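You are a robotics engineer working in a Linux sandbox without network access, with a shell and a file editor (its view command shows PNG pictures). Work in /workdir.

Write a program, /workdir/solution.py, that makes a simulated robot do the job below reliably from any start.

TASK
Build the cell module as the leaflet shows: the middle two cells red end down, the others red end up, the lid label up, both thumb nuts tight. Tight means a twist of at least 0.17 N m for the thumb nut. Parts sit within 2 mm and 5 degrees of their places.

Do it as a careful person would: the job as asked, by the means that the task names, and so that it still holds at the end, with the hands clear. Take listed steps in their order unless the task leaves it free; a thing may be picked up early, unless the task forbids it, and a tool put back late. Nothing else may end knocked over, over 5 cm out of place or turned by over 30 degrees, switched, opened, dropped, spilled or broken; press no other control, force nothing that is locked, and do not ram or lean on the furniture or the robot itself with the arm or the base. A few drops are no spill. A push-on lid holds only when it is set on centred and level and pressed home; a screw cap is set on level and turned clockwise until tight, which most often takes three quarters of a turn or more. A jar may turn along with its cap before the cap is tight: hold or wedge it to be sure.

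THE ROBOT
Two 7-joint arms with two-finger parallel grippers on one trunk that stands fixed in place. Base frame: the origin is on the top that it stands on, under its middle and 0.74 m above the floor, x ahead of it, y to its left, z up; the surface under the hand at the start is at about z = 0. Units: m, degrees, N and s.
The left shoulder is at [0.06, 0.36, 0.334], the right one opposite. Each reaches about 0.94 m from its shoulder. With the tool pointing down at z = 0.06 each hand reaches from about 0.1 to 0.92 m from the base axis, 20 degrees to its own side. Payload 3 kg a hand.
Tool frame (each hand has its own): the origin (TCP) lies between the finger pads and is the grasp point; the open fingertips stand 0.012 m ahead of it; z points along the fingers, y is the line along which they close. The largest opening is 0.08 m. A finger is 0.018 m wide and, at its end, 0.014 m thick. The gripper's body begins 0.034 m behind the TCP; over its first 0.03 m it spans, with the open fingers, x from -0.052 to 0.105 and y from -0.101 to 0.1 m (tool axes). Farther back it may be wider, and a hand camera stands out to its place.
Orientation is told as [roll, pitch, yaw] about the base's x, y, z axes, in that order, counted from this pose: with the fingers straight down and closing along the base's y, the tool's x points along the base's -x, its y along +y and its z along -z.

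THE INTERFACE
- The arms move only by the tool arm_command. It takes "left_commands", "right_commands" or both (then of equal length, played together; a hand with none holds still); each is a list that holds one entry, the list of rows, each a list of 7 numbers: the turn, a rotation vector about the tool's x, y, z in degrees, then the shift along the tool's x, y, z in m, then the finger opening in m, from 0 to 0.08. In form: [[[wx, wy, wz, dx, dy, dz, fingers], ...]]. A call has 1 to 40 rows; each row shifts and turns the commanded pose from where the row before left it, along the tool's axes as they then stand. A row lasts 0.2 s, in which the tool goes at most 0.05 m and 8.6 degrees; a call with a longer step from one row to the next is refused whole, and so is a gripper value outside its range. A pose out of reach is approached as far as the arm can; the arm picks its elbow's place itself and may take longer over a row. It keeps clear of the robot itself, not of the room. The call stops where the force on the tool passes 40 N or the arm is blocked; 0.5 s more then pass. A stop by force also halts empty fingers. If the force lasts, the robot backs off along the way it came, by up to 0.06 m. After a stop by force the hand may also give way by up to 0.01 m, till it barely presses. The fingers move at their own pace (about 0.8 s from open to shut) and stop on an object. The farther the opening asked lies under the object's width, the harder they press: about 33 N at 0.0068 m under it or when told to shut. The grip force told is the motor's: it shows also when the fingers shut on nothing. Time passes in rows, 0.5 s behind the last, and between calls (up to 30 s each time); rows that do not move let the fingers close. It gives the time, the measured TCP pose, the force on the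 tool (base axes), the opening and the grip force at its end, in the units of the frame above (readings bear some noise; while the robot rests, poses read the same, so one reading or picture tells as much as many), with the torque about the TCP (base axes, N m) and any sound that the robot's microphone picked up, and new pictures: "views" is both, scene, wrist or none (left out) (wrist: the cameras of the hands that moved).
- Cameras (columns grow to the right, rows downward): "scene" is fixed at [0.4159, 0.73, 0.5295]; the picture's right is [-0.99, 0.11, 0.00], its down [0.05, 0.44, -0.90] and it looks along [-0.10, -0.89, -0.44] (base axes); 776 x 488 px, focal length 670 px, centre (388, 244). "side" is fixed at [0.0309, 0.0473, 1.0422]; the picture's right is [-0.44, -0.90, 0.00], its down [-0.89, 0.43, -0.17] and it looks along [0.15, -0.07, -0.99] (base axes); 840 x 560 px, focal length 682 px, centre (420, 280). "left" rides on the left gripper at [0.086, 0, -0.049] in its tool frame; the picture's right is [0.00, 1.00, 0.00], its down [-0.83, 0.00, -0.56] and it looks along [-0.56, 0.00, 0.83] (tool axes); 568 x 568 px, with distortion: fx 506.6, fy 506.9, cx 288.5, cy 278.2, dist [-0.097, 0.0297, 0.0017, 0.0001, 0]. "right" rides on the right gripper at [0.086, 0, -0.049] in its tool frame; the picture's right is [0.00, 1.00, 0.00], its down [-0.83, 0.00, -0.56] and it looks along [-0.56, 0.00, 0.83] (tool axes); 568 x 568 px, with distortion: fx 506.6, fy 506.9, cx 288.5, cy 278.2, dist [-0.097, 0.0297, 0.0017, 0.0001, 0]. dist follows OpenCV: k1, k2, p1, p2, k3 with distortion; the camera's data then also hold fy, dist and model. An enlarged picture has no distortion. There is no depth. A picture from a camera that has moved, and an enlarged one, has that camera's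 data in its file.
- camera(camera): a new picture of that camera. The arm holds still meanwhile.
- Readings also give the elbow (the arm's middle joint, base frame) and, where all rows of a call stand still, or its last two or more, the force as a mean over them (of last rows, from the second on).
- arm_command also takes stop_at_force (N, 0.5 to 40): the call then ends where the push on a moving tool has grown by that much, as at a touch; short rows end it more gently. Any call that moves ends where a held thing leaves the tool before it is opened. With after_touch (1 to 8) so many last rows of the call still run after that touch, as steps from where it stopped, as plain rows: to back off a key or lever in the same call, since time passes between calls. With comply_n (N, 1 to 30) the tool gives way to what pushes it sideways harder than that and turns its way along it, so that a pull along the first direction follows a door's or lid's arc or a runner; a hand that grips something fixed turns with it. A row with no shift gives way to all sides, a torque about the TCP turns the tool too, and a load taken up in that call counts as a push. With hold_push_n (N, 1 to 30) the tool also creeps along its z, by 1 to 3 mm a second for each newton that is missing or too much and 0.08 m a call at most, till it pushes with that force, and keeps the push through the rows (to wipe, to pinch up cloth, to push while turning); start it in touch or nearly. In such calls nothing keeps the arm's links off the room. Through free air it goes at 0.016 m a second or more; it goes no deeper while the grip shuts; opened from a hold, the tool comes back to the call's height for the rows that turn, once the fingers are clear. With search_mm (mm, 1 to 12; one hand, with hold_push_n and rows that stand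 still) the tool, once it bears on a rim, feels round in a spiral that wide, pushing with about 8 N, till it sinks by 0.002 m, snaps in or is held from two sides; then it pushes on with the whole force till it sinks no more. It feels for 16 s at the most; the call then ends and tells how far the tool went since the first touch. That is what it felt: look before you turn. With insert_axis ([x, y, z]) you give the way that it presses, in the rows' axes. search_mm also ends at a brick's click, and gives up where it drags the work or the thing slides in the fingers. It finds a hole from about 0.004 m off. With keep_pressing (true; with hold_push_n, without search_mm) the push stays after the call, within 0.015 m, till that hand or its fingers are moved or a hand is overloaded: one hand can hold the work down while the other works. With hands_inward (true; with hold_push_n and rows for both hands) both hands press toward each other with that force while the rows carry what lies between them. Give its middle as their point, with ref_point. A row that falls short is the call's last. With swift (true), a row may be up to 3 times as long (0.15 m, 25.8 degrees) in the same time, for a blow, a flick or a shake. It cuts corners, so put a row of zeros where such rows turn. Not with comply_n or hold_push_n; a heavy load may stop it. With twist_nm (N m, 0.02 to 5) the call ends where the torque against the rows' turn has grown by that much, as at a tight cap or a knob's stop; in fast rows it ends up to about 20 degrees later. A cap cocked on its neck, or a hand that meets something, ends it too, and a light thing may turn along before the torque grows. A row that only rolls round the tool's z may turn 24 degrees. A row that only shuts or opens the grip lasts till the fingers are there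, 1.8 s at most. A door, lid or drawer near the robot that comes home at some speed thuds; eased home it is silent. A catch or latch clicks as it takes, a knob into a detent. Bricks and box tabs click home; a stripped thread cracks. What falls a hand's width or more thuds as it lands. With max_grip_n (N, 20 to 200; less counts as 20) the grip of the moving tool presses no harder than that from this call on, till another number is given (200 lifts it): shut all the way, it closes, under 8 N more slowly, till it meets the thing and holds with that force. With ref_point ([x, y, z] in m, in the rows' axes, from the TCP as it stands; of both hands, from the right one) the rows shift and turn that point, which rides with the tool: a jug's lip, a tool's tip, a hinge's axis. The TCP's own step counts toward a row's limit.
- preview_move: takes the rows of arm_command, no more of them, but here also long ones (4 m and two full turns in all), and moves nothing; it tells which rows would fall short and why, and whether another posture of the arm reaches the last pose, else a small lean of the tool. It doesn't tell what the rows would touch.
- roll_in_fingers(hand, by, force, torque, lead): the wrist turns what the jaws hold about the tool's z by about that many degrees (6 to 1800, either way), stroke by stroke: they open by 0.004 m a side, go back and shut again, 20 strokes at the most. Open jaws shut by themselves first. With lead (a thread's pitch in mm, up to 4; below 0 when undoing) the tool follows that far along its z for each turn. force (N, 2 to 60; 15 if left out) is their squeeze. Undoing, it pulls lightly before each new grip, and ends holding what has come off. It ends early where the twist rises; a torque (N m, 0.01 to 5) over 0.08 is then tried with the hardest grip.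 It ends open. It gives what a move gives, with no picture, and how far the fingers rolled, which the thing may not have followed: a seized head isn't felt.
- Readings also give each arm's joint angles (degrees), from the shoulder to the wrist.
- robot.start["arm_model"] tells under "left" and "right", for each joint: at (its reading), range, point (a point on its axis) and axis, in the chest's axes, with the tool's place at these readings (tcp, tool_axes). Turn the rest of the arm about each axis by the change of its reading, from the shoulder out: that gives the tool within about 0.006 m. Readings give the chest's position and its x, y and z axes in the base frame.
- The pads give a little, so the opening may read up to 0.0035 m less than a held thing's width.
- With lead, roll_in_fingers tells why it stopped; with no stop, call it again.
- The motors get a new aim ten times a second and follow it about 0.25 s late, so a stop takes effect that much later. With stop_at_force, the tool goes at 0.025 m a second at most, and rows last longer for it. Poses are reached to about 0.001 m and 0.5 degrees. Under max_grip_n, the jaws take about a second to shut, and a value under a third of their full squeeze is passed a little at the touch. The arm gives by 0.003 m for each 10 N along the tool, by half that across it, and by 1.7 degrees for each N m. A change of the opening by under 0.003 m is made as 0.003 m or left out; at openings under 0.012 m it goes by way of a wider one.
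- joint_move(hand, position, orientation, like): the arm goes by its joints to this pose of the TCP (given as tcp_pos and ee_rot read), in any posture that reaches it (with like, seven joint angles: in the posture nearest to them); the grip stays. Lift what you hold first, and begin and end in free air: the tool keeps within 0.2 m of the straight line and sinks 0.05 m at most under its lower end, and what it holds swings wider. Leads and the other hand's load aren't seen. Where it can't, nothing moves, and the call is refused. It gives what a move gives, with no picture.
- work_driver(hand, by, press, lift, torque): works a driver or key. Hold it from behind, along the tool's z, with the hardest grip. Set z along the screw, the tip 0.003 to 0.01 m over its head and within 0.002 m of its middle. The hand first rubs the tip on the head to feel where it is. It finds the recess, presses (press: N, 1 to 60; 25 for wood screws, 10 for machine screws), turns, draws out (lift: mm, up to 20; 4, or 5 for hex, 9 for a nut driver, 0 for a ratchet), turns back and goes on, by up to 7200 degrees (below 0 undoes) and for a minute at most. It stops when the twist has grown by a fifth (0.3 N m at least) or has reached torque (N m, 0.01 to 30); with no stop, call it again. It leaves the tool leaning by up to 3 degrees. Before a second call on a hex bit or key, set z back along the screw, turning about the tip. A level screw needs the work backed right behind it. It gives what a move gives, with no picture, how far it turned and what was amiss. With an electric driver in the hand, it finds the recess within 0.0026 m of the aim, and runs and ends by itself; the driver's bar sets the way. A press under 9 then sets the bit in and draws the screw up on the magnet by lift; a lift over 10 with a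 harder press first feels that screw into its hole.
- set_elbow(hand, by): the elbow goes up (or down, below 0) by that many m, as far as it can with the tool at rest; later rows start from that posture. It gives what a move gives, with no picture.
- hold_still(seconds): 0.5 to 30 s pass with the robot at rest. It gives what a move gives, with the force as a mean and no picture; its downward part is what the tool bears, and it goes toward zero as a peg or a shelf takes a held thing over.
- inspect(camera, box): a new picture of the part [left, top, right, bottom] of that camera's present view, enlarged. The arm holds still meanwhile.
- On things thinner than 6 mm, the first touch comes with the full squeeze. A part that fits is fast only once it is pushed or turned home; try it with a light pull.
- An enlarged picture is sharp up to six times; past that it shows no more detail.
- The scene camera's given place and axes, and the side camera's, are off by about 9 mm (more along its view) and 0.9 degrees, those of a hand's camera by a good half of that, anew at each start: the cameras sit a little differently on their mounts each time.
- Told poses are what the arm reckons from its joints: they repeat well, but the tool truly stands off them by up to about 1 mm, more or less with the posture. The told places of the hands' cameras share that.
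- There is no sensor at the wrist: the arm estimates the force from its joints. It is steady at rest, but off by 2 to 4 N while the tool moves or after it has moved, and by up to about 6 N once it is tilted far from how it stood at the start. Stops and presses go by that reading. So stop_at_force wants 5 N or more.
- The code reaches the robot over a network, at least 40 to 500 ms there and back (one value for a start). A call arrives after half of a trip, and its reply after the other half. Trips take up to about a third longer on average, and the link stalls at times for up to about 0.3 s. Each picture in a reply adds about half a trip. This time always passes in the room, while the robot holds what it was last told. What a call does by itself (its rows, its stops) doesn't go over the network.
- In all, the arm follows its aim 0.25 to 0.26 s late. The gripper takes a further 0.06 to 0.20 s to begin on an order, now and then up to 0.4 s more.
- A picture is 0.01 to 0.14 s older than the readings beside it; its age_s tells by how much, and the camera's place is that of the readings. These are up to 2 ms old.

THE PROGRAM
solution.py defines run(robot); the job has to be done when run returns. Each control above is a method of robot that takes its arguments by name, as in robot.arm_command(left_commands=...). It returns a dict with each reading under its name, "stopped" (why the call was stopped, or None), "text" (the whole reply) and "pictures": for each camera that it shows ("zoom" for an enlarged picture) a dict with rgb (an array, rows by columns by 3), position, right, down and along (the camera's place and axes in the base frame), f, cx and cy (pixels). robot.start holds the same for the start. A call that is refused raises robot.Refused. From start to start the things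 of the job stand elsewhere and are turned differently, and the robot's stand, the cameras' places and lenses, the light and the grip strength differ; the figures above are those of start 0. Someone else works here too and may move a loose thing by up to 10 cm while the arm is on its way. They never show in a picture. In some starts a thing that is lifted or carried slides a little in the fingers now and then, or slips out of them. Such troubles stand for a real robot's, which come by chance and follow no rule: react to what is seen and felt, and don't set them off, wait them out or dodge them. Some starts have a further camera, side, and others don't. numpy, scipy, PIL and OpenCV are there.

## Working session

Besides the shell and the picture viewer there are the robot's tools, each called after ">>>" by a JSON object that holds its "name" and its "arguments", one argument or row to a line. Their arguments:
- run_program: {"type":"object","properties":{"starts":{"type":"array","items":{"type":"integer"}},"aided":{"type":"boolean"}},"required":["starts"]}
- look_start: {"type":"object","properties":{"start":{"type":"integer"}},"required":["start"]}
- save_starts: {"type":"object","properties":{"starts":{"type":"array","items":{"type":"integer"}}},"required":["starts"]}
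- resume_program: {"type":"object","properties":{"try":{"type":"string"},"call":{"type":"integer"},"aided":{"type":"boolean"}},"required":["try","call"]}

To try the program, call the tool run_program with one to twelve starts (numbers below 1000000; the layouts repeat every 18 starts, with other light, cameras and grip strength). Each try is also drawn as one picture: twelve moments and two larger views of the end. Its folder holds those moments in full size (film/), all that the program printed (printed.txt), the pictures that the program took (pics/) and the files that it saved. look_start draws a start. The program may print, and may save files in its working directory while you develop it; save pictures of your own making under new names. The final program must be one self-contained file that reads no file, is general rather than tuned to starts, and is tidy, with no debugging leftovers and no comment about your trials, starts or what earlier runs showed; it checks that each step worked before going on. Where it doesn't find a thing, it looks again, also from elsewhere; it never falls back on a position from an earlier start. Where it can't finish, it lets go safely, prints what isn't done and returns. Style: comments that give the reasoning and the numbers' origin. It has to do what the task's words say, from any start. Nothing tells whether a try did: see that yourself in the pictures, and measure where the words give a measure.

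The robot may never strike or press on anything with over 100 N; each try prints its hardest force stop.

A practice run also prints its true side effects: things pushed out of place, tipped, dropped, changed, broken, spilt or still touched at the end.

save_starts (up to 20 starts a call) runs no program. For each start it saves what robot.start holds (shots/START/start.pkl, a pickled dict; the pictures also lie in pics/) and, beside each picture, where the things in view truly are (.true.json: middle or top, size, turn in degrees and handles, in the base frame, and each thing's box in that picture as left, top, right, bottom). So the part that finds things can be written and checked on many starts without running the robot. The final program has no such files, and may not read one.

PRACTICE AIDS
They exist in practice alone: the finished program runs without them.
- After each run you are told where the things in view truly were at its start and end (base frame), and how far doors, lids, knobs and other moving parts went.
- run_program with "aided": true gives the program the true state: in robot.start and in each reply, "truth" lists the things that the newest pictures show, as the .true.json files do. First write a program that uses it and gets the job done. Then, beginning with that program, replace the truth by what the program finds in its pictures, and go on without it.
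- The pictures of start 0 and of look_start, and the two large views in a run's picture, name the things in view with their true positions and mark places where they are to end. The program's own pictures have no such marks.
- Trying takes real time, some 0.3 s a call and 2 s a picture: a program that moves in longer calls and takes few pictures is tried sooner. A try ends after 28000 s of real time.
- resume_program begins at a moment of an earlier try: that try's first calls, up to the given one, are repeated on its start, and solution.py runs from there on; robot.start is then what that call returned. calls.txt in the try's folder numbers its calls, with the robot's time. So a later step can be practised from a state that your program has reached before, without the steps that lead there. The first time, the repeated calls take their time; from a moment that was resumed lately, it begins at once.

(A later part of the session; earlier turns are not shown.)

```bash
cd /workdir; ls; wc -l src/*; cat dev/build.sh; cat dev/odd.sh; cat dev/lg.sh
```

```text
__pycache__
bak
dev
pics
runs
shots
solution.py
src
start0
tools_layout.py
v
    90 src/p0_head.py
   309 src/p1_arm.py
   224 src/p2_parts.py
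   227 src/p3_vision.py
   238 src/p4_scene.py
   112 src/p5_rig.py
   353 src/p6_plan.py
   692 src/p7_job.py
  2245 total
#!/bin/bash
cd /workdir; cat src/p*.py "$@" > solution.py; python3 -m py_compile solution.py && wc -l solution.py
#!/bin/bash
# only the unusual lines of a batch
for d in runs/$1_*; do echo "== ${d##*start}: $(tail -1 $d/log.txt)"; grep -v -E "   (load|case|held|lower True|sits .* True|wind|spin|tight)|PICK|TIGHTEN|winding|survey|path|end |The module|changed by as much|^ *\['stopped in row|^ +it fell" $d/log.txt | sed 's/; the commanded pose is now the measured one//; s/; trying again//; s/a move was stopped: stopped//' | cut -c1-${2:-130} | uniq -c | sed 's/^ *1 //; s/^ *//'; done
#!/bin/bash
# brief log
grep -v -E "   (load|case|held|lower True)" runs/$1/log.txt | cut -c1-${2:-190} | uniq -c | sed 's/^ *1 //; s/^ *//'
```

```bash
cd /workdir; cat src/p0*.py src/p1*.py
```

```text
"""Builds the cell module: six cells, the contact plate, the lid and two thumb nuts.

The hand cameras find the parts by colour and fit edge models of them; each camera's mount is
calibrated on the way. A sphere model of the arms picks grasps and paths that keep off the room.
Lengths are in m and angles in radians, unless a name or a comment says otherwise.
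"""
import contextlib
import copy
import itertools
from dataclasses import dataclass, replace
from functools import cached_property, reduce

import cv2
import numpy as np
from scipy.ndimage import distance_transform_edt, map_coordinates
from scipy.spatial.distance import cdist
from scipy.spatial.transform import Rotation

HANDS = ("left", "right")
UP = np.array([0.0, 0.0, 1.0])
DEG = np.pi / 180


# ---------------------------------------------------------------- poses (4 x 4 matrices)

def turn(axis, angle):
    """Rotation matrices about the x, y or z axis (0, 1, 2), for one angle or an array of them."""
    angle = np.asarray(angle, float)
    out = np.zeros(angle.shape + (3, 3))
    i, j = (axis + 1) % 3, (axis + 2) % 3
    out[..., axis, axis] = 1
    out[..., i, i] = out[..., j, j] = np.cos(angle)
    out[..., j, i] = np.sin(angle)
    out[..., i, j] = -np.sin(angle)
    return out


def pose(place=(0, 0, 0), axes=np.eye(3)):
    place, axes = np.asarray(place, float), np.asarray(axes, float)
    out = np.zeros(np.broadcast_shapes(place.shape[:-1], axes.shape[:-2]) + (4, 4))
    out[..., :3, :3], out[..., :3, 3], out[..., 3, 3] = axes, place, 1
    return out


def nudge(six):
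    """The pose of a shift (first three numbers) and a rotation vector (last three)."""
    return pose(six[:3], Rotation.from_rotvec(six[3:]).as_matrix())


def apply(frame, points):
    return points @ np.swapaxes(frame[..., :3, :3], -1, -2) + frame[..., None, :3, 3]


def raised(frame, by):
    return pose(UP * by) @ frame


def unit(v):
    return v / np.maximum(np.linalg.norm(v, axis=-1, keepdims=True), 1e-12)


def apart(a, b):
    """Distance and angle between two poses."""
    return (np.linalg.norm(a[:3, 3] - b[:3, 3]),
            Rotation.from_matrix(a[:3, :3].T @ b[:3, :3]).magnitude())


def alike(a, b, distance, angle):
    return np.less(apart(a, b), (distance, angle)).all()


def between(a, b, stride=0.02, swing=10 * DEG):
    """Evenly spaced poses from a to b."""
    distance, angle = apart(a, b)
    shares = np.linspace(0, 1, int(max(distance / stride, angle / swing)) + 2)[:, None]
    twist = Rotation.from_matrix(b[:3, :3] @ a[:3, :3].T).as_rotvec()
    return pose(a[:3, 3] + shares * (b - a)[:3, 3], Rotation.from_rotvec(shares * twist).as_matrix() @ a[:3, :3])


def heading(frame):
    return np.arctan2(frame[1, 0], frame[0, 0])


inv = np.linalg.inv
FINGERS_DOWN = np.diag([-1.0, 1.0, -1.0])


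def tool_pose(place, yaw, lean=0.0):
    """Fingers down, closing level. A lean above 0 lifts the camera's side of the hand."""
    return pose(place, turn(2, yaw) @ turn(1, lean) @ FINGERS_DOWN)


# ---------------------------------------------------------------- the arms' kinematics and shape

# Modified Denavit-Hartenberg rows (a, d, alpha) that reproduce robot.start["arm_model"].
LINKS = [(0, 0.333, 0), (0, 0, -90), (0, 0.316, 90), (0.0825, 0, 90), (-0.0825, 0.384, -90),
         (0, 0, 90), (0.088, 0, 90)]
LINK_STEPS = [pose((a, 0, 0), turn(0, alpha * DEG)) @ pose((0, 0, d)) for a, d, alpha in LINKS]
TOOL_STEP = pose((0, 0, 0.207), turn(2, 135 * DEG))
# The readings count some joints the other way round and two of them from another zero.
JOINT_SIGNS = {"left": np.array([-1, 1, -1, -1, -1, -1, -1]), "right": np.array([1, 1, 1, -1, 1, -1, 1])}
JOINT_ZEROS = np.array([0, 0, 0, 0, 0, 180, 45])


def beads(a, b, radius, count):
    """A row of spheres (x, y, z, radius) from a to b."""
    return [(*p, radius) for p in np.linspace(a, b, count)]


# Spheres round each link in its own frame, from the shoulder to the tool (which the seventh link
# rides with). The hand's follow the task's figures and the pictures of it.
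LINK_SPHERES = [np.array(s, float) for s in (
    [(0, 0, -0.19, 0.062), (0, 0, -0.13, 0.062), (0, -0.04, -0.07, 0.06), (0, -0.07, 0, 0.06)],
    [(0, 0, 0.07, 0.06), (0, 0, 0, 0.06), (0, -0.07, 0.035, 0.06), (0, -0.13, 0, 0.06), (0, -0.18, 0, 0.06)],
    [(0, 0, -0.09, 0.06), (0.035, 0.03, -0.045, 0.06), (0.0825, 0.055, 0, 0.06)],
    [(0, 0, 0, 0.06), (0, 0, 0.055, 0.06), (-0.045, 0.04, 0.03, 0.06), (-0.0825, 0.1, 0, 0.06)],
    [(0, 0, -0.22, 0.06), (0, 0.035, -0.18, 0.055), (0, 0.07, -0.13, 0.043), (0, 0.085, -0.07, 0.043),
     (0, 0.08, 0, 0.055), (0, 0.03, 0, 0.052)],
    [(0, 0, 0.005, 0.052), (0.045, 0.005, 0, 0.052), (0.088, 0.04, 0, 0.048), (0.088, -0.015, 0, 0.05)])]
HAND_SPHERES = np.array(
    [(0, 0, -0.135, 0.05), (-0.012, -0.07, -0.122, 0.028), (0.012, -0.07, -0.122, 0.028)]
    + beads((0, -0.084, -0.054), (0, 0.084, -0.054), 0.022, 9)
    + beads((0, -0.08, -0.08), (0, 0.08, -0.08), 0.027, 7)
    + beads((0, -0.075, -0.1), (0, 0.075, -0.1), 0.03, 5)
    + beads((-0.036, -0.025, -0.058), (-0.036, 0.025, -0.058), 0.02, 3)
    + beads((0.035, 0, -0.083), (0.07, 0, -0.064), 0.011, 3) + [(0.086, 0, -0.053, 0.024)])


def finger_spheres(opening):
    """Fingers 18 mm wide and 14 mm thick whose tips stand 12 mm ahead of the TCP."""
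    out = []
    for side in (-1, 1):
        y = side * (opening / 2 + 0.007)
        for x in (-0.003, 0.003):
            out += beads((x, y, 0.005), (x, y, -0.006), 0.007, 2)
        out += beads((0, y + side * 0.006, -0.016), (0, y + side * 0.009, -0.03), 0.011, 2)
    return np.array(out)


class Arm:
    """Joint angles are kept in the links' own counting, in radians, one posture to a row."""

    def __init__(self, hand, start):
        model = start["arm_model"][hand]
        self.signs = JOINT_SIGNS[hand]
        self.shoulder = np.add(start["chest position"], model["point"][0])
        self.foot = self.shoulder - UP * LINKS[0][1]
        # The left arm is the right one's mirror image; these axes are the links' sideways ones.
        self.mirror = np.ones((7, 3))
        if hand == "left":
            self.mirror[np.arange(7), [1, 2, 1, 2, 1, 2, 1]] = -1
        self.low, self.high = np.sort(self.joints(np.transpose(model["range"])), axis=0)

    def joints(self, reading):
        return (self.signs * np.asarray(reading) + JOINT_ZEROS) * DEG

    def reading(self, q):
        return (q / DEG - JOINT_ZEROS) * self.signs

    def frames(self, q):
        """The poses of the first six links and of the tool."""
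        out, frame = [], pose(self.foot)
        for step, angle in zip(LINK_STEPS, np.moveaxis(q, -1, 0)):
            frame = frame @ step @ pose(axes=turn(2, angle))
            out.append(frame)
        return out[:6] + [frame @ TOOL_STEP]

    def spheres(self, q, at_tool):
        """Centres for each posture, radii, and the link that each sphere belongs to."""
        shapes = [shape * (*mirror, 1) for shape, mirror in zip(LINK_SPHERES + [HAND_SPHERES], self.mirror)]
        shapes[6] = np.vstack([shapes[6], at_tool])
        centres = [apply(frame, shape[:, :3]) for frame, shape in zip(self.frames(q), shapes)]
        return (np.concatenate(centres, -2), np.concatenate([shape[:, 3] for shape in shapes]),
                np.repeat(np.arange(7), [len(shape) for shape in shapes]))

    def solve(self, tools, last):
        """All postures for tool poses and angles of the last joint: shape (..., 4, 7), NaN if none.

        With the last joint given, the wrist's centre is known. Its distance from the shoulder sets
        the elbow, the shoulder's direction sets joints 5 and 6, and what is left are Euler angles.
        """
        sixth = tools @ inv(TOOL_STEP) @ pose(axes=turn(2, -last)) @ inv(LINK_STEPS[6])
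        axes = sixth[..., :3, :3]
        seen = np.einsum("...ji,...j->...i", axes, self.shoulder - sixth[..., :3, 3])
        side, upper, fore = LINKS[3][0], LINKS[2][1], LINKS[4][1]
        a, b = np.hypot(side, upper), np.hypot(side, fore)
        out = []
        with np.errstate(invalid="ignore"):
            inner = np.arccos((a * a + b * b - (seen ** 2).sum(-1)) / (2 * a * b))
            q4 = inner + np.arctan2(upper, side) + np.arctan2(fore, side) - 2 * np.pi
            across = side - side * np.cos(q4) - upper * np.sin(q4)
            along = side * np.sin(q4) - upper * np.cos(q4) - fore
            bend = np.arcsin(seen[..., 2] / across)
        for q5 in (bend, np.pi - bend):
            q6 = np.arctan2(along, across * np.cos(q5)) - np.arctan2(seen[..., 1], seen[..., 0])
            third = axes
            for i, angle in ((5, q6), (4, q5), (3, q4)):
                third = third @ turn(2, -angle) @ LINK_STEPS[i][:3, :3].T
            for sign in (1, -1):
                out.append(np.stack([np.arctan2(sign * third[..., 1, 2], sign * third[..., 0, 2]),
                                     sign * np.arccos(np.clip(third[..., 2, 2], -1, 1)),
                                     np.arctan2(sign * third[..., 2, 1], -sign * third[..., 2, 0]),
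                                     q4, q5, q6, last + 0 * q4], -1))
        middle = (self.low + self.high) / 2
        return (np.stack(out, -2) - middle + np.pi) % (2 * np.pi) - np.pi + middle

    def slack(self, q):
        """The angle to the nearest joint limit."""
        return np.nan_to_num(np.minimum(q - self.low, self.high - q).min(-1), nan=-1)

    def follow(self, q, tool):
        """The postures that the least joint motion leads to from q, for a tool pose close by."""
        for _ in range(3):
            frames = np.stack(self.frames(q), 1)
            axes, now = frames[..., :3, 2], frames[:, -1]
            levers = now[:, None, :3, 3] - frames[..., :3, 3]
            slopes = np.concatenate([np.cross(axes, levers), axes], -1)
            twist = Rotation.from_matrix(tool[:3, :3] @ np.swapaxes(now[:, :3, :3], 1, 2)).as_rotvec()
            miss = np.hstack([tool[:3, 3] - now[:, :3, 3], twist])
            normal = np.swapaxes(slopes, 1, 2) @ slopes + 1e-5 * np.eye(6)
            q = q + (slopes @ np.linalg.solve(normal, miss[..., None]))[..., 0]
        return q


# ---------------------------------------------------------------- the room, and ways through it

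@dataclass
class Solid:
    """A box with rounded-on padding; with no size along some axes it is a rod or a ball."""
    frame: np.ndarray
    half: np.ndarray
    pad: float = 0.0

    def __post_init__(self):
        self.into = inv(self.frame)

    def distance(self, points):
        out = np.abs(points @ self.into[:3, :3].T + self.into[:3, 3]) - self.half
        return np.sqrt((np.maximum(out, 0) ** 2).sum(-1)) - self.pad


def box(low, high, pad=0.0, frame=np.eye(4)):
    return Solid(frame @ pose(np.add(low, high) / 2), np.subtract(high, low) / 2, pad)


def table(height=0.0):
    return box((-3, -3, -1), (3, 3, height))


def least_gap(solids, centres, radii):
    flat = centres.reshape(-1, 3)
    nearest = np.full(len(flat), 1.0)
    for solid in solids:
        nearest = np.minimum(nearest, solid.distance(flat))
    return (nearest.reshape(centres.shape[:-1]) - radii).min(-1)


# The trunk, measured in the pictures: its round foot, the bracket on it, the mast and the head.
TRUNK = [box((-0.02, -0.02, 0), (0.02, 0.02, 0.03), 0.025),
         box((-0.095, -0.03, 0.06), (0.075, 0.03, 0.095)),
         box((0, 0, 0), (0, 0, 0.8), 0.02, pose((0, 0, 0.09), turn(1, -12.3 * DEG))),
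         box((-0.22, -0.09, 0.84), (-0.07, 0.09, 1.0))]
CLUTTER = 0.115      # all loose things lie lower: the posts, the tallest, reach 0.1025
# Kept free round the links and round the hand's body; then toward the robot's body and its other arm,
# where the arm's own control would halt or refuse a move.
ARM_PAD, HAND_PAD, SELF_PAD, OTHER_PAD = 0.02, 0.003, 0.008, 0.021
JOINT_SLACK = 3 * DEG
DICE = np.random.default_rng(0)


class Planner:
    """Finds postures and joint paths for one arm while the other one stands still."""

    def __init__(self, arm, other, other_q, furniture):
        # Nothing is known of what is behind the robot, so the arms stay out of there.
        self.arm, self.furniture = arm, [*furniture, box((-3, -3, -1), (-0.3, 3, 3))]
        self.other = other.spheres(other_q, finger_spheres(0.08))[:2]
        self.body = TRUNK + [box((-0.04, 0, 0), (0, 0, 0.1), 0.1, pose(a.foot)) for a in (arm, other)]

    def room_gap(self, centres, radii, pads, solids):
        return np.minimum(least_gap(self.body, centres, radii) - SELF_PAD,
                          least_gap(self.furniture + solids, centres, radii + pads))

    def other_gap(self, centres, radii):
        nearest = (cdist(centres.reshape(-1, 3), self.other[0]) - self.other[1]).min(1)
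        return (nearest.reshape(centres.shape[:-1]) - radii).min(-1) - OTHER_PAD

    def hand_gap(self, tools, at_tool, solids):
        """Room left round the hand alone, which needs no posture to be known."""
        shape = np.vstack([HAND_SPHERES * (*self.arm.mirror[6], 1), at_tool])
        pads = HAND_PAD * (np.arange(len(shape)) < len(HAND_SPHERES))
        centres = apply(tools, shape[:, :3])
        return np.minimum(self.room_gap(centres, shape[:, 3], pads, solids), self.other_gap(centres, shape[:, 3]))

    def gap(self, q, at_tool, solids):
        """Room left round the links and the hand, for each posture; below 0 means too close."""
        centres, radii, link = self.arm.spheres(q, at_tool)
        pads = np.where(link < 6, ARM_PAD, HAND_PAD)
        pads[len(pads) - len(at_tool):] = 0
        moving = link >= 2
        # Links that are three joints apart can meet, and so can the hand and the forearm's thick end.
        thick = np.isin(np.arange(len(link)), np.flatnonzero(link == 4)[:3])
        i, j = np.nonzero((link[:, None] - link >= 3) | (link == 6)[:, None] & thick)
        to_self = np.linalg.norm(centres[:, i] - centres[:, j], axis=-1) - radii[i] - radii[j] - SELF_PAD
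        return np.min([to_self.min(1), self.other_gap(centres, radii),
                       self.room_gap(centres[:, moving], radii[moving], pads[moving], solids)], 0)

    def posture(self, tools, at_tool, solids, near):
        """Cost and posture at the first pose from which the tool can go on through the others.

        The first pose is where a journey ends, so it has to clear all clutter. None if there is none.
        """
        arm = self.arm
        q = arm.solve(tools[0], np.arange(arm.low[6], arm.high[6], 3 * DEG)).reshape(-1, 7)
        # From a wrist that is turned right over, the arm's own control may find no way back.
        q = q[(arm.slack(q) > JOINT_SLACK) & (np.abs(q[:, 4]) < 110 * DEG)]
        if not len(q):
            return None
        chain = [q]
        for tool in tools[1:]:
            chain.append(arm.follow(chain[-1], tool))
        chain = np.stack(chain, 1)
        slack = arm.slack(chain).min(1)
        # The arm is at ease with the elbow over the line from shoulder to wrist, far from its limits.
        cost = (0.5 * np.abs(q[:, 2]) + 0.5 * np.abs(q[:, 4]) + 0.15 * np.abs(q - near).sum(1)
                + np.maximum(0, 1 - slack / (25 * DEG)) * 1.5 + np.abs(np.diff(chain, axis=1)).max((1, 2), initial=0))
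        reached = np.abs(arm.frames(chain[:, -1])[-1] - tools[-1]).max((1, 2)) < 1e-3
        order = [i for i in np.argsort(cost) if slack[i] > JOINT_SLACK and reached[i]]
        for batch in (order[:6], order[6::2]):
            if batch:
                gap = self.gap(chain[batch].reshape(-1, 7), at_tool, solids).reshape(len(batch), -1).min(1)
                aloft = self.gap(q[batch], at_tool, [table(CLUTTER)])
                total = np.where(np.minimum(gap, aloft) >= 0, cost[batch], np.inf)
                if np.isfinite(total.min()):
                    return total.min(), q[batch[total.argmin()]]
        return None

    def route(self, start, goal, at_tool, plain=True):
        """Postures from start to goal that are joined by free straight joint moves, or None.

        Plain ways and wide berths are tried first. Near its ends a path may be as tight as the ends are.
        """
        ends = np.array([start, goal])
        for berth, search in ((0.025, False), (0.01, False), (0.02, True), (0, False), (0.008, True), (0, True)):
            solids = [table(CLUTTER - berth)]
            at_ends = self.gap(ends, at_tool, solids)

            def free_part(a, b):
                steps = np.linspace(a, b, int(np.abs(b - a).max() / (3 * DEG)) + 2)
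                eased = (at_ends + 0.04 * np.abs(steps[:, None] - ends).max(2)).min(1)
                blocked = np.flatnonzero(self.gap(steps, at_tool, solids) < np.minimum(berth, eased) - 0.004)
                return (b, True) if not len(blocked) else (steps[max(0, blocked[0] - 3)], False)

            paths = [self.explore(start, goal, free_part)] if search else self.arches(start, goal) if plain else []
            for path in paths:
                if path and (search or all(free_part(a, b)[1] for a, b in zip(path, path[1:]))):
                    return path
        return None

    def arches(self, start, goal):
        """The plain ways: straight on, over a raised midpoint, or up, across and down."""
        yield [start, goal]
        vias = np.array([start, (start + goal) / 2, goal])
        for _ in range(5):
            vias = np.vstack([self.arm.follow(q[None], raised(self.arm.frames(q)[-1], 0.04)) for q in vias])
            for chosen in ([1], [0], [2], [0, 2]):
                if self.arm.slack(vias[chosen]).min() > JOINT_SLACK:
                    yield [start, *vias[chosen], goal]

    def explore(self, start, goal, free_part):
        """Two random trees grow toward each other; the path found is then pulled taut."""

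        def grow(tree, toward):
            branch = min(tree, key=lambda b: np.abs(b[-1] - toward).sum())
            end, arrived = free_part(branch[-1], toward)
            tree.append(branch + [end])
            return tree[-1], arrived

        trees, found = ([[start]], [[goal]]), []
        for i in range(250):
            sample = np.clip(start + DICE.random() * (goal - start) + DICE.normal(0, 0.2 + i / 200, 7),
                             self.arm.low + JOINT_SLACK, self.arm.high - JOINT_SLACK)
            one = grow(trees[i % 2], sample)[0]
            two, arrived = grow(trees[1 - i % 2], one[-1])
            if arrived:
                found = one + two[-2::-1] if i % 2 == 0 else two + one[-2::-1]
                break
        path = found[:1]
        while len(found) > 1:
            ahead = next(k for k in range(len(found) - 1, 0, -1) if k == 1 or free_part(found[0], found[k])[1])
            found = found[ahead:]
            path.append(found[0])
        for share, k in itertools.product((0.5, 0.5, 0.25, 0.25, 0.12), range(1, len(path) - 1)):
            for joints in (slice(0, 2), slice(2, 4), slice(4, 7)):
                nearer = path[k].copy()
                nearer[joints] += share * ((path[k - 1] + path[k + 1]) / 2 - path[k])[joints]
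                if free_part(path[k - 1], nearer)[1] and free_part(nearer, path[k + 1])[1]:
                    path[k] = nearer
        return path
```

```bash
cd /workdir; cat src/p2*.py src/p3*.py
```

```text
# ---------------------------------------------------------------- the parts' shapes

WOOD, GREEN, RED, ORANGE, BRASS, GREY, ANY = range(7)      # grey takes in black, white and steel
MM = 0.001
FLIP = turn(0, np.pi)


class Kind:
    """A part's shape in its own frame. The builders take mm, as measured in calibrated close-ups.

    width: what the fingers close on.
    bodies: boxes and upright cylinders, as centre, half sizes, whether round, and colour.
    edges: points on its edges, as place, tangent, outward way, and how squarely that must face the eye.
    rods: upright cylinders whose outlines make further edges, as x, y, radius, low and high.
    """

    def __init__(self, name, colour=ANY, width=0.0, is_round=False):
        self.name, self.colour, self.width, self.is_round = name, colour, width * MM, is_round
        self.bodies, self.edges, self.rods = np.zeros((0, 8)), np.zeros((0, 11)), []
        self.held = self

    def in_fingers(self):
        """A copy to draw the edges on that count while it is held. A round outline mirrors what is near,
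        and so misleads as to the distance."""
        self.held = copy.copy(self)
        self.held.edges, self.held.rods = np.zeros((0, 11)), []
        return self.held

    def add(self, bodies):
        self.bodies = np.vstack([self.bodies, bodies])
        centres, halves = self.bodies[:, :3], self.bodies[:, 3:6]
        self.corners = np.array(list(itertools.product(*zip((centres - halves).min(0), (centres + halves).max(0)))))
        self.radius = np.linalg.norm(self.corners, axis=1).max()

    def body(self, x, y, length, width, low, high, colour, is_round=False):
        sizes = np.array([x, y, (low + high) / 2, length / 2, width / 2, (high - low) / 2]) * MM
        self.add([[*sizes, is_round, colour]])

    def barrel(self, x, y, radius, low, high, colour):
        self.body(x, y, 2 * radius, 2 * radius, low, high, colour, True)

    def line(self, a, b):
        a, b = np.array([a, b], float) * MM
        count = int(np.linalg.norm(b - a) / 0.005) + 2
        points = np.linspace(a, b, 2 * count + 1)[1::2]
        self.edges = np.vstack([self.edges, np.c_[points, np.tile([*unit(b - a), 0, 0, 0, -1, 1], (count, 1))]])

    def rectangle(self, x, length, width, *heights):
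        corners = np.array([(1, 1), (-1, 1), (-1, -1), (1, -1)]) * (length / 2, width / 2) + (x, 0)
        for a, b in zip(corners, np.roll(corners, 1, 0)):
            for z in heights:
                self.line((*a, z), (*b, z))
            if np.ptp(heights) > 20:
                self.line((*a, min(heights)), (*a, max(heights)))

    def ring(self, x, y, radius, z, facing=(-1, 1)):
        count = 12 if radius < 6 else 24
        axes = turn(2, np.arange(count) * 2 * np.pi / count)
        points = ((x, y, z) + radius * axes[..., 0]) * MM
        self.edges = np.vstack([self.edges, np.c_[points, axes[..., 1], axes[..., 0], np.tile(facing, (count, 1))]])

    def rod(self, x, y, radius, low, high):
        self.rods.append(np.array([x, y, radius, low, high]) * MM)

    def carrying(self, other, seat):
        """This shape with another one on it. A slab hides most of it, and so lends it edges and colour."""
        both = copy.copy(self)
        both.held = both
        both.add(np.c_[apply(seat, other.bodies[:, :3]), other.bodies[:, 3:]])
        if not other.is_round:
            both.edges = np.vstack([self.edges, np.c_[apply(seat, other.edges[:, :3]), other.edges[:, 3:]]])
            both.colour, both.width = other.colour, other.width
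        return both


POST_X = (-49, 49)
POCKETS = [(x, y) for x in (0, -25, 25) for y in (-12.5, 12.5)]      # the middle two come first
HOLES = [(x, y) for x in (-50, 0, 50) for y in (-25, 25)]            # of the block that cells come in


def make_case():
    kind = Kind("case", GREY, 10.8)
    kind.body(0, 0, 116, 54, 0, 43.5, GREY)
    kind.rectangle(0, 116, 54, 0, 43.5)
    for x, y in POCKETS:
        kind.ring(x, y, 11.55, 43.5)      # the outer edge of a pocket's bevelled mouth
    for x in POST_X:
        kind.barrel(x, 0, 5.4, 43.5, 73.5, GREY)
        kind.barrel(x, 0, 3, 73.5, 102.5, GREY)
        kind.rod(x, 0, 5.4, 46, 72)
        kind.rod(x, 0, 3, 79, 100)
        kind.ring(x, 0, 2, 102.5)
    return kind


def make_slab(name, colour, height, marks):
    kind = Kind(name, colour, 54)
    kind.body(0, 0, 116, 54, 0, height, colour)
    kind.rectangle(0, 116, 54, 0, height)
    for x in POST_X:
        kind.ring(x, 0, 3.5, height)
    for x, length, width in marks:
        kind.body(x, 0, length, width, height - 1, height + 0.1, GREY)
        kind.rectangle(x, length, width, height)
    return kind


def make_cell():
    """Its origin is its middle and z points to the red end."""
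    kind = Kind("cell", GREEN, 21, True)
    kind.barrel(0, 0, 10.5, -33.8, 27, GREEN)
    kind.barrel(0, 0, 10.5, 27, 33.8, RED)
    kind.barrel(0, 0, 4, 33, 35, ANY)
    kind.barrel(0, 0, 8.5, -35, -33, GREY)
    kind.rod(0, 0, 10.5, -31, 31)
    kind.ring(0, 0, 4, 35)
    kind.ring(0, 0, 8.5, -35)
    kind.ring(0, 0, 10.5, 27, (0.2, 1))
    for z in (-33.5, 33.5):
        kind.ring(0, 0, 10.5, z, (-1, 0))
    held = kind.in_fingers()
    for radius, z in ((10.5, -33.6), (10.5, 27), (10.5, 33.5), (8.5, -35), (4, 35)):
        held.ring(0, 0, radius, z, (0 if radius > 10 else -1, 1))
    return kind


def make_nut():
    """A knurled wheel on a hub."""
    kind = Kind("nut", BRASS, 24.4, True)
    kind.barrel(0, 0, 12.2, 3, 13, BRASS)
    kind.barrel(0, 0, 7.2, 0, 3, BRASS)
    kind.barrel(0, 0, 3.8, -0.1, 13.1, ANY)
    kind.ring(0, 0, 3.8, 13)
    kind.ring(0, 0, 12.2, 12.3)
    kind.ring(0, 0, 11.7, 2.9, (0.2, 1))
    held = kind.in_fingers()
    held.ring(0, 0, 3.8, 13)
    held.ring(0, 0, 11.6, 13)
    held.ring(0, 0, 11.6, 3.5, (0.2, 1))
    for shape in (kind, held):
        shape.ring(0, 0, 3.8, 0)
        shape.ring(0, 0, 7, 0)
    return kind


def make_block():
    kind = Kind("block", WOOD)
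    kind.body(0, 0, 150, 96, 0, 24, WOOD)
    kind.rectangle(0, 150, 96, 0, 24)
    for x, y in HOLES:
        kind.ring(x, y, 12.5, 24)
    return kind


def make_fingers(opening):
    kind = Kind("fingers")
    for side in (-1, 1):
        kind.body(0, side * (opening / MM / 2 + 15), 20, 30, -34, 12.5, ANY)
    return kind


CASE, CELL, NUT, BLOCK = make_case(), make_cell(), make_nut(), make_block()
PLATE = make_slab("plate", ORANGE, 8, [(x, 16, 44) for x in (-25, 0, 25)])
LID = make_slab("lid", GREY, 12, [(0, 66, 40)])
SLABS = (PLATE, LID)


@dataclass(eq=False)
class Thing:
    kind: Kind
    frame: np.ndarray
    error: float = 1.0       # how far off its place may be
    trust: float = 0.0       # grows with each picture that bears it out

    @property
    def place(self):
        return self.frame[:3, 3]

    def at(self, frame):
        return Thing(self.kind, frame)

    def seen_from(self, tool):
        return self.at(inv(tool) @ self.frame)

    def distance(self, points):
        """From points to its surface, less a margin for how well its place is known."""
        out = np.linalg.norm(points - self.place, axis=1) - self.kind.radius
        near, bodies = out < 0.09, self.kind.bodies[:, None]
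        own = np.abs((points[near] - self.place) @ self.frame[:3, :3] - bodies[..., :3])
        own[..., :2] = np.where(bodies[..., 6:7] > 0, np.hypot(own[..., :1], own[..., 1:2]) * (1, 0), own[..., :2])
        out[near] = np.linalg.norm(np.maximum(own - bodies[..., 3:6], 0), axis=2).min(0)
        return out - min(self.error, 0.008) / 2

    def cast(self, eye, rays, grow=0.0):
        """How far each ray goes till it meets this thing (inf if it never does), and the colour there."""
        bodies, axes = self.kind.bodies, self.frame[:3, :3]
        start = (eye - self.place) @ axes - bodies[:, None, :3]
        ways, half = rays @ axes + 1e-9, bodies[:, None, 3:6] + grow
        a, b = (-half - start) / ways, (half - start) / ways
        near, far = np.minimum(a, b).max(-1), np.maximum(a, b).min(-1)
        level = (ways[:, :2] ** 2).sum(-1)
        middle = -(start[..., :2] * ways[:, :2]).sum(-1) / level
        span = np.sqrt(np.maximum(0, middle ** 2 - ((start[..., :2] ** 2).sum(-1) - half[..., 0] ** 2) / level))
        span = np.where(bodies[:, 6:7] > 0, span, np.inf)
        near, far = np.maximum(near, middle - span), np.minimum(far, middle + span)
        near[(near >= far) | (far < 0)] = np.inf
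        return near.min(0), bodies[near.argmin(0), 7].astype(int)

    def outline(self, eye):
        """Points on the edges that face the eye, and their tangents, in the thing's own frame."""
        eye, edges = (eye - self.place) @ self.frame[:3, :3], self.kind.edges
        facing = (unit(eye - edges[:, :3]) * edges[:, 6:9]).sum(1)
        out = [edges[(facing >= edges[:, 9]) & (facing <= edges[:, 10]), :6]]
        for x, y, radius, low, high in self.kind.rods:
            way = eye[:2] - (x, y)
            if np.hypot(*way) > 2.5 * radius:
                for side in (-1, 1):
                    angle = np.arctan2(way[1], way[0]) + side * np.arccos(radius / np.hypot(*way))
                    foot = (x + radius * np.cos(angle), y + radius * np.sin(angle))
                    out.append([(*foot, z, *UP) for z in np.arange(low, high + 1e-6, 0.003)])
        out = np.vstack(out)
        return out[:, :3], out[:, 3:]


# ---------------------------------------------------------------- pictures

# Where a hand's camera should sit in the tool frame; the true mount is fitted as a correction to it.
MOUNT = pose((0.086, 0, -0.0488), Rotation.from_euler("xyz", [-34.2, 0, 90], degrees=True).as_matrix())
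MOUNT_SPREAD = np.array([0.005] * 3 + [0.7 * DEG] * 3)


class Lens:
    """What is learnt about one hand's camera: its mount and the colour that it gives the table."""

    def __init__(self, picture):
        self.fix, self.wood = np.zeros(6), None
        self.matrix = np.array([[picture["f"], 0, picture["cx"]], [0, picture["fy"], picture["cy"]], [0, 0, 1]])
        self.dist = np.array(picture["dist"], float)
        self.size = np.array(picture["rgb"].shape[1::-1])

    def balance(self, views):
        """Takes the table's colour from views that show mostly table: the commonest warm tone."""
        tones = np.log(np.vstack([view.smooth[::6, ::6].reshape(-1, 3) for view in views]) + 4)
        tones = tones[(tones[:, 0] - tones[:, 2] > 0.25) & (tones[:, 1] > 4)]
        for _ in range(3):
            self.wood = np.median(tones, 0)
            tones = tones[np.ptp(tones - self.wood, axis=1) < 0.12]


class View:
    def __init__(self, picture, tool, opening, lens):
        self.lens, self.rgb = lens, picture["rgb"]
        # The picture's axes are told more finely than the tool's.
        axes = Rotation.from_matrix(np.stack([picture[k] for k in ("right", "down", "along")], 1)).as_matrix()
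        self.tool = pose(tool[:3, 3], axes @ MOUNT[:3, :3].T)
        self.fingers = Thing(make_fingers(opening), self.tool)
        self.smooth = cv2.GaussianBlur(self.rgb.astype(np.float32), (0, 0), 0.8)
        self.aim()

    @cached_property
    def colours(self):
        """Each pixel's colour class. Hues are log ratios against the table's, so light and cast drop out.

        The borders run midway between the clouds that the parts' pixels make in that plane, where
        plain grey lies at (-0.18, 0.28) and the table, lit or in shadow, at (0, 0).
        """
        tones = np.log(self.smooth + 4) - self.lens.wood
        red, blue, light = tones[..., 0] - tones[..., 1], tones[..., 2] - tones[..., 1], tones[..., :2].mean(2)
        aside, cool = red + 0.65 * blue, blue - red
        rules = {ANY: self.smooth[..., :2].min(2) > 245,      # glare on metal
                 RED: aside > 0.35,
                 GREEN: (aside < -0.22) & (red < -0.28),
                 ORANGE: (red > 0.18 - 0.18 * blue) & (blue < -0.1),
                 BRASS: (blue < -0.3 - 1.5 * red) & (blue < -0.1),
                 GREY: (cool > 0.16) | (cool > -0.15) & (light < -1.25)}
        # In the darkest places the hue is mere grain.
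        return np.where(light < -2.1, GREY, np.select(list(rules.values()), list(rules), WOOD)).astype(np.uint8)

    def aim(self):
        self.camera = self.tool @ MOUNT @ nudge(self.lens.fix)
        self.eye = self.camera[:3, 3]

    def project(self, points, camera=None):
        camera = self.camera if camera is None else camera
        seen = (points - camera[:3, 3]) @ camera[:3, :3]
        x, y = np.moveaxis(np.clip(seen[..., :2] / np.maximum(seen[..., 2:], 1e-3), -1, 1), -1, 0)
        k1, k2, p1, p2, k3 = self.lens.dist
        r = x * x + y * y
        gain = 1 + r * (k1 + r * (k2 + r * k3))
        bent = np.stack([x * gain + 2 * p1 * x * y + p2 * (r + 2 * x * x),
                         y * gain + p1 * (r + 2 * y * y) + 2 * p2 * x * y], -1)
        return bent * np.diag(self.lens.matrix)[:2] + self.lens.matrix[:2, 2]

    def shows(self, pixels, border=0):
        return ((pixels >= border) & (pixels <= self.lens.size - 1 - border)).all(-1)

    def rays(self, pixels):
        flat = cv2.undistortPoints(np.reshape(pixels, (-1, 1, 2)).astype(float), self.lens.matrix, self.lens.dist)
        return unit(np.c_[flat[:, 0], np.ones(len(flat))]) @ self.camera[:3, :3].T

    def scale(self, point):
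        """Pixels to the metre at a point."""
        return self.lens.matrix[0, 0] / max(0.02, (point - self.eye) @ self.camera[:3, 2])

    def ground(self, pixels, height):
        """Where the rays through these pixels come down to a height."""
        rays = self.rays(pixels)
        return self.eye + rays * ((height - self.eye[2]) / np.minimum(rays[..., 2:], -0.05))

    def depth(self, rays, things, grow=0.0):
        """How far each ray goes till it meets a finger or one of the things."""
        out = np.full(len(rays), np.inf)
        for thing in [self.fingers, *things]:
            way, reach = thing.place - self.eye, thing.kind.radius + grow
            near = way @ way - (rays @ way) ** 2 < reach ** 2
            if near.any():
                out[near] = np.minimum(out[near], thing.cast(self.eye, rays[near], grow)[0])
        return out

    def find_edges(self, thing, others, reach):
        """Looks within reach pixels across each visible edge of a thing for the sharpest change of colour.

        Gives the edge points in the thing's frame, their normals in the picture, the pixels found,
        and how many points were looked for.
        """
        own, tangents = thing.outline(self.eye)
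        points = apply(thing.frame, own)
        pixels, ways = self.project(points), points - self.eye
        along = unit(self.project(apply(thing.frame, own + 1e-4 * tangents)) - pixels)
        # A bevel's inner edge lies up to 2.5 mm deep in its body, which has no bevels.
        front = np.minimum(thing.cast(self.eye, unit(ways))[0] + 0.0025, self.depth(unit(ways), others, 0.001) + 0.001)
        keep = self.shows(pixels, reach + 3) & (front > np.linalg.norm(ways, axis=1))
        own, pixels, along = own[keep], pixels[keep], along[keep]
        normals = along[:, ::-1] * (1, -1)
        # Two edges that run side by side within 3 pixels blur into one.
        gaps = pixels[:, None] - pixels
        twins = ((np.abs(along @ along.T) > 0.95) & (np.abs((gaps * normals).sum(-1)) < 3)
                 & (np.abs((gaps * along).sum(-1)) < 8) & (np.abs(own[:, None, 2] - own[:, 2]) > 0.004)
                 & (np.abs(tangents[keep, 2]) < 0.5)).any(1)
        own, pixels, along, normals = own[~twins], pixels[~twins], along[~twins], normals[~twins]
        if not len(own):
            return own, normals, pixels, 0
        steps = np.arange(-reach - 1, reach + 1.01, 0.5)
        profile = 0
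        for aside in (-1.5, 0, 1.5):
            at = ((pixels + aside * along)[:, None] + steps[:, None] * normals[:, None]).astype(np.float32)
            profile = profile + cv2.remap(self.smooth, at[..., 0], at[..., 1], cv2.INTER_LINEAR) / 3
        # The grain grows with the root of the brightness, so slopes are measured against that.
        slope = np.linalg.norm(profile[:, 2:] - profile[:, :-2], axis=2) / np.sqrt(profile[:, 1:-1].mean(2) + 10)
        best = (slope[:, 1:-1] * np.exp(-0.5 * (steps[2:-2] / reach) ** 2)).argmax(1)
        a, b, c = (slope[np.arange(len(best)), best + k] for k in range(3))
        found = (b >= a) & (b >= c) & (b > 0.5)
        offset = steps[best + 2] + 0.25 * (a - c) / np.minimum(a - 2 * b + c, -1e-6)
        return own[found], normals[found], (pixels + offset[:, None] * normals)[found], len(own)

    def match(self, thing, others, reach=0.0):
        """Slides a thing level by up to reach, to where the colours in and round its outline agree best."""
        corners = self.project(apply(thing.frame, thing.kind.corners))
        step = max(1, int(np.sqrt(np.ptp(corners, axis=0).prod()) / 26))
        low, high = corners.min(0).astype(int) - 2 * step, corners.max(0).astype(int) + 3 * step
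        grid = np.stack(np.meshgrid(*map(np.arange, low, high, (step, step))), -1)
        pixels = grid.reshape(-1, 2)
        rays = self.rays(pixels)
        depth, colour = thing.cast(self.eye, rays)
        inside = np.isfinite(depth)
        around = cv2.dilate(inside.reshape(grid.shape[:2]).astype(np.uint8), np.ones((5, 5))).ravel() > 0
        if is_upright_cell(thing):      # its foot may be hidden in the block
            inside &= self.eye[2] + np.where(inside, depth, 0) * rays[:, 2] > 0.026
        alike = [other for other in others if other.kind.colour == thing.kind.colour]
        free = (self.shows(pixels) & np.isinf(self.depth(rays, alike, 0.002))
                & ~(self.depth(rays, [other for other in others if other not in alike]) < depth))
        seen, around = inside & free, around & np.isinf(depth) & self.shows(pixels)
        around &= np.isinf(self.depth(rays, [other for other in others if other.kind is not BLOCK], 0.002))
        if seen.sum() < 15:
            return Match(thing, 0, 0, 0)
        span = np.unique(np.round(np.linspace(-1, 1, 15) * reach * self.scale(thing.place)).astype(int))
        shifts = np.stack(np.meshgrid(span, span), -1).reshape(-1, 1, 2)

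        def colours_at(chosen):
            u, v = np.clip(pixels[chosen] + shifts, 0, self.lens.size - 1).T
            return self.colours[v, u]

        # Small patches, such as a cell's end, count for more than their area.
        patches = [seen & (colour == c) for c in range(ANY)]
        shares = [np.isin(colours_at(patch), (c, ANY) if c in (BRASS, GREY) else c).sum(0) / max(1, patch.sum())
                  for c, patch in enumerate(patches)]
        agree = np.average(shares, 0, [np.sqrt(patch.sum()) + 1e-9 for patch in patches])
        outside = colours_at(around)
        score = agree * (1 - (outside == thing.kind.colour).sum(0) / max(20, around.sum()))
        best = (score - 1e-4 * np.abs(shifts).sum((1, 2))).argmax()
        middle = apply(thing.frame, thing.kind.corners).mean(0)
        before, after = self.ground(self.project(middle) + np.array([(0, 0), shifts[best, 0]]), middle[2])
        return Match(thing.at(pose(after - before) @ thing.frame), score[best], seen.sum() / inside.sum(),
                     (outside[:, best] == WOOD).sum() / max(1, around.sum()))


@dataclass
class Match:
    thing: Thing
    score: float             # how well the colours agree, 0 to 1
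    seen: float              # the share of the thing that is in sight
    on_table: float          # the share of its surroundings that looks like table
    support: float = 0.0     # the share of its edges that were found


def is_upright_cell(thing):
    return thing.kind is CELL and abs(thing.frame[2, 2]) > 0.9


def spins_freely(thing):
    return thing.kind.is_round and abs(thing.frame[2, 2]) > 0.9


def refine(views, thing, others, spread, reaches=(5, 3, 2), about=None, sightings=None):
    """Fits a thing's pose to its edges. Gives the thing so placed and the share of its edges that fit.

    spread tells how far it is likely to be off, as shifts along the axes of the frame about, and turns
    round them. Given where it seems to be in each view (sightings), the camera's mount is fitted too.
    """
    lens, calibrate = views[0].lens, sightings is not None
    spread = np.r_[spread, MOUNT_SPREAD if calibrate else []]
    x = np.r_[np.zeros(6), lens.fix if calibrate else []]
    about = pose(thing.place) if about is None else about

    def placed(x):
        return about @ nudge(x[:6]) @ inv(about) @ thing.frame

    def misses(x):
        frame, mount = placed(x), MOUNT @ nudge(x[6:] if calibrate else lens.fix)
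        return np.concatenate([((view.project(apply(frame, own), view.tool @ mount) - pixels) * normals).sum(1)
                               for view, (own, normals, pixels, _) in zip(views, edges)])

    for reach in reaches:
        guesses, sightings = sightings or [thing.at(placed(x))] * len(views), None
        edges = [view.find_edges(guess, others, reach) for view, guess in zip(views, guesses)]
        miss = misses(x)
        slopes = np.stack([(misses(x + step) - miss) / 1e-6 for step in 1e-6 * np.eye(len(x))], 1)
        change = np.zeros(len(x))
        for scale in (np.inf, reach / 2, reach / 3, reach / 4, reach / 4):
            weights = 1 / (1 + ((miss + slopes @ change) / scale) ** 2)
            normal = slopes.T * weights @ slopes + np.diag(spread ** -2.0)
            change = -np.linalg.solve(normal, slopes.T @ (weights * miss) + x / spread ** 2)
        x = x + change
        if calibrate:
            lens.fix = x[6:]
            for view in views:
                view.aim()
    support = (np.abs(misses(x)) < 1).sum() / max(10, sum(count for *_, count in edges))
    return thing.at(placed(x)), support
```

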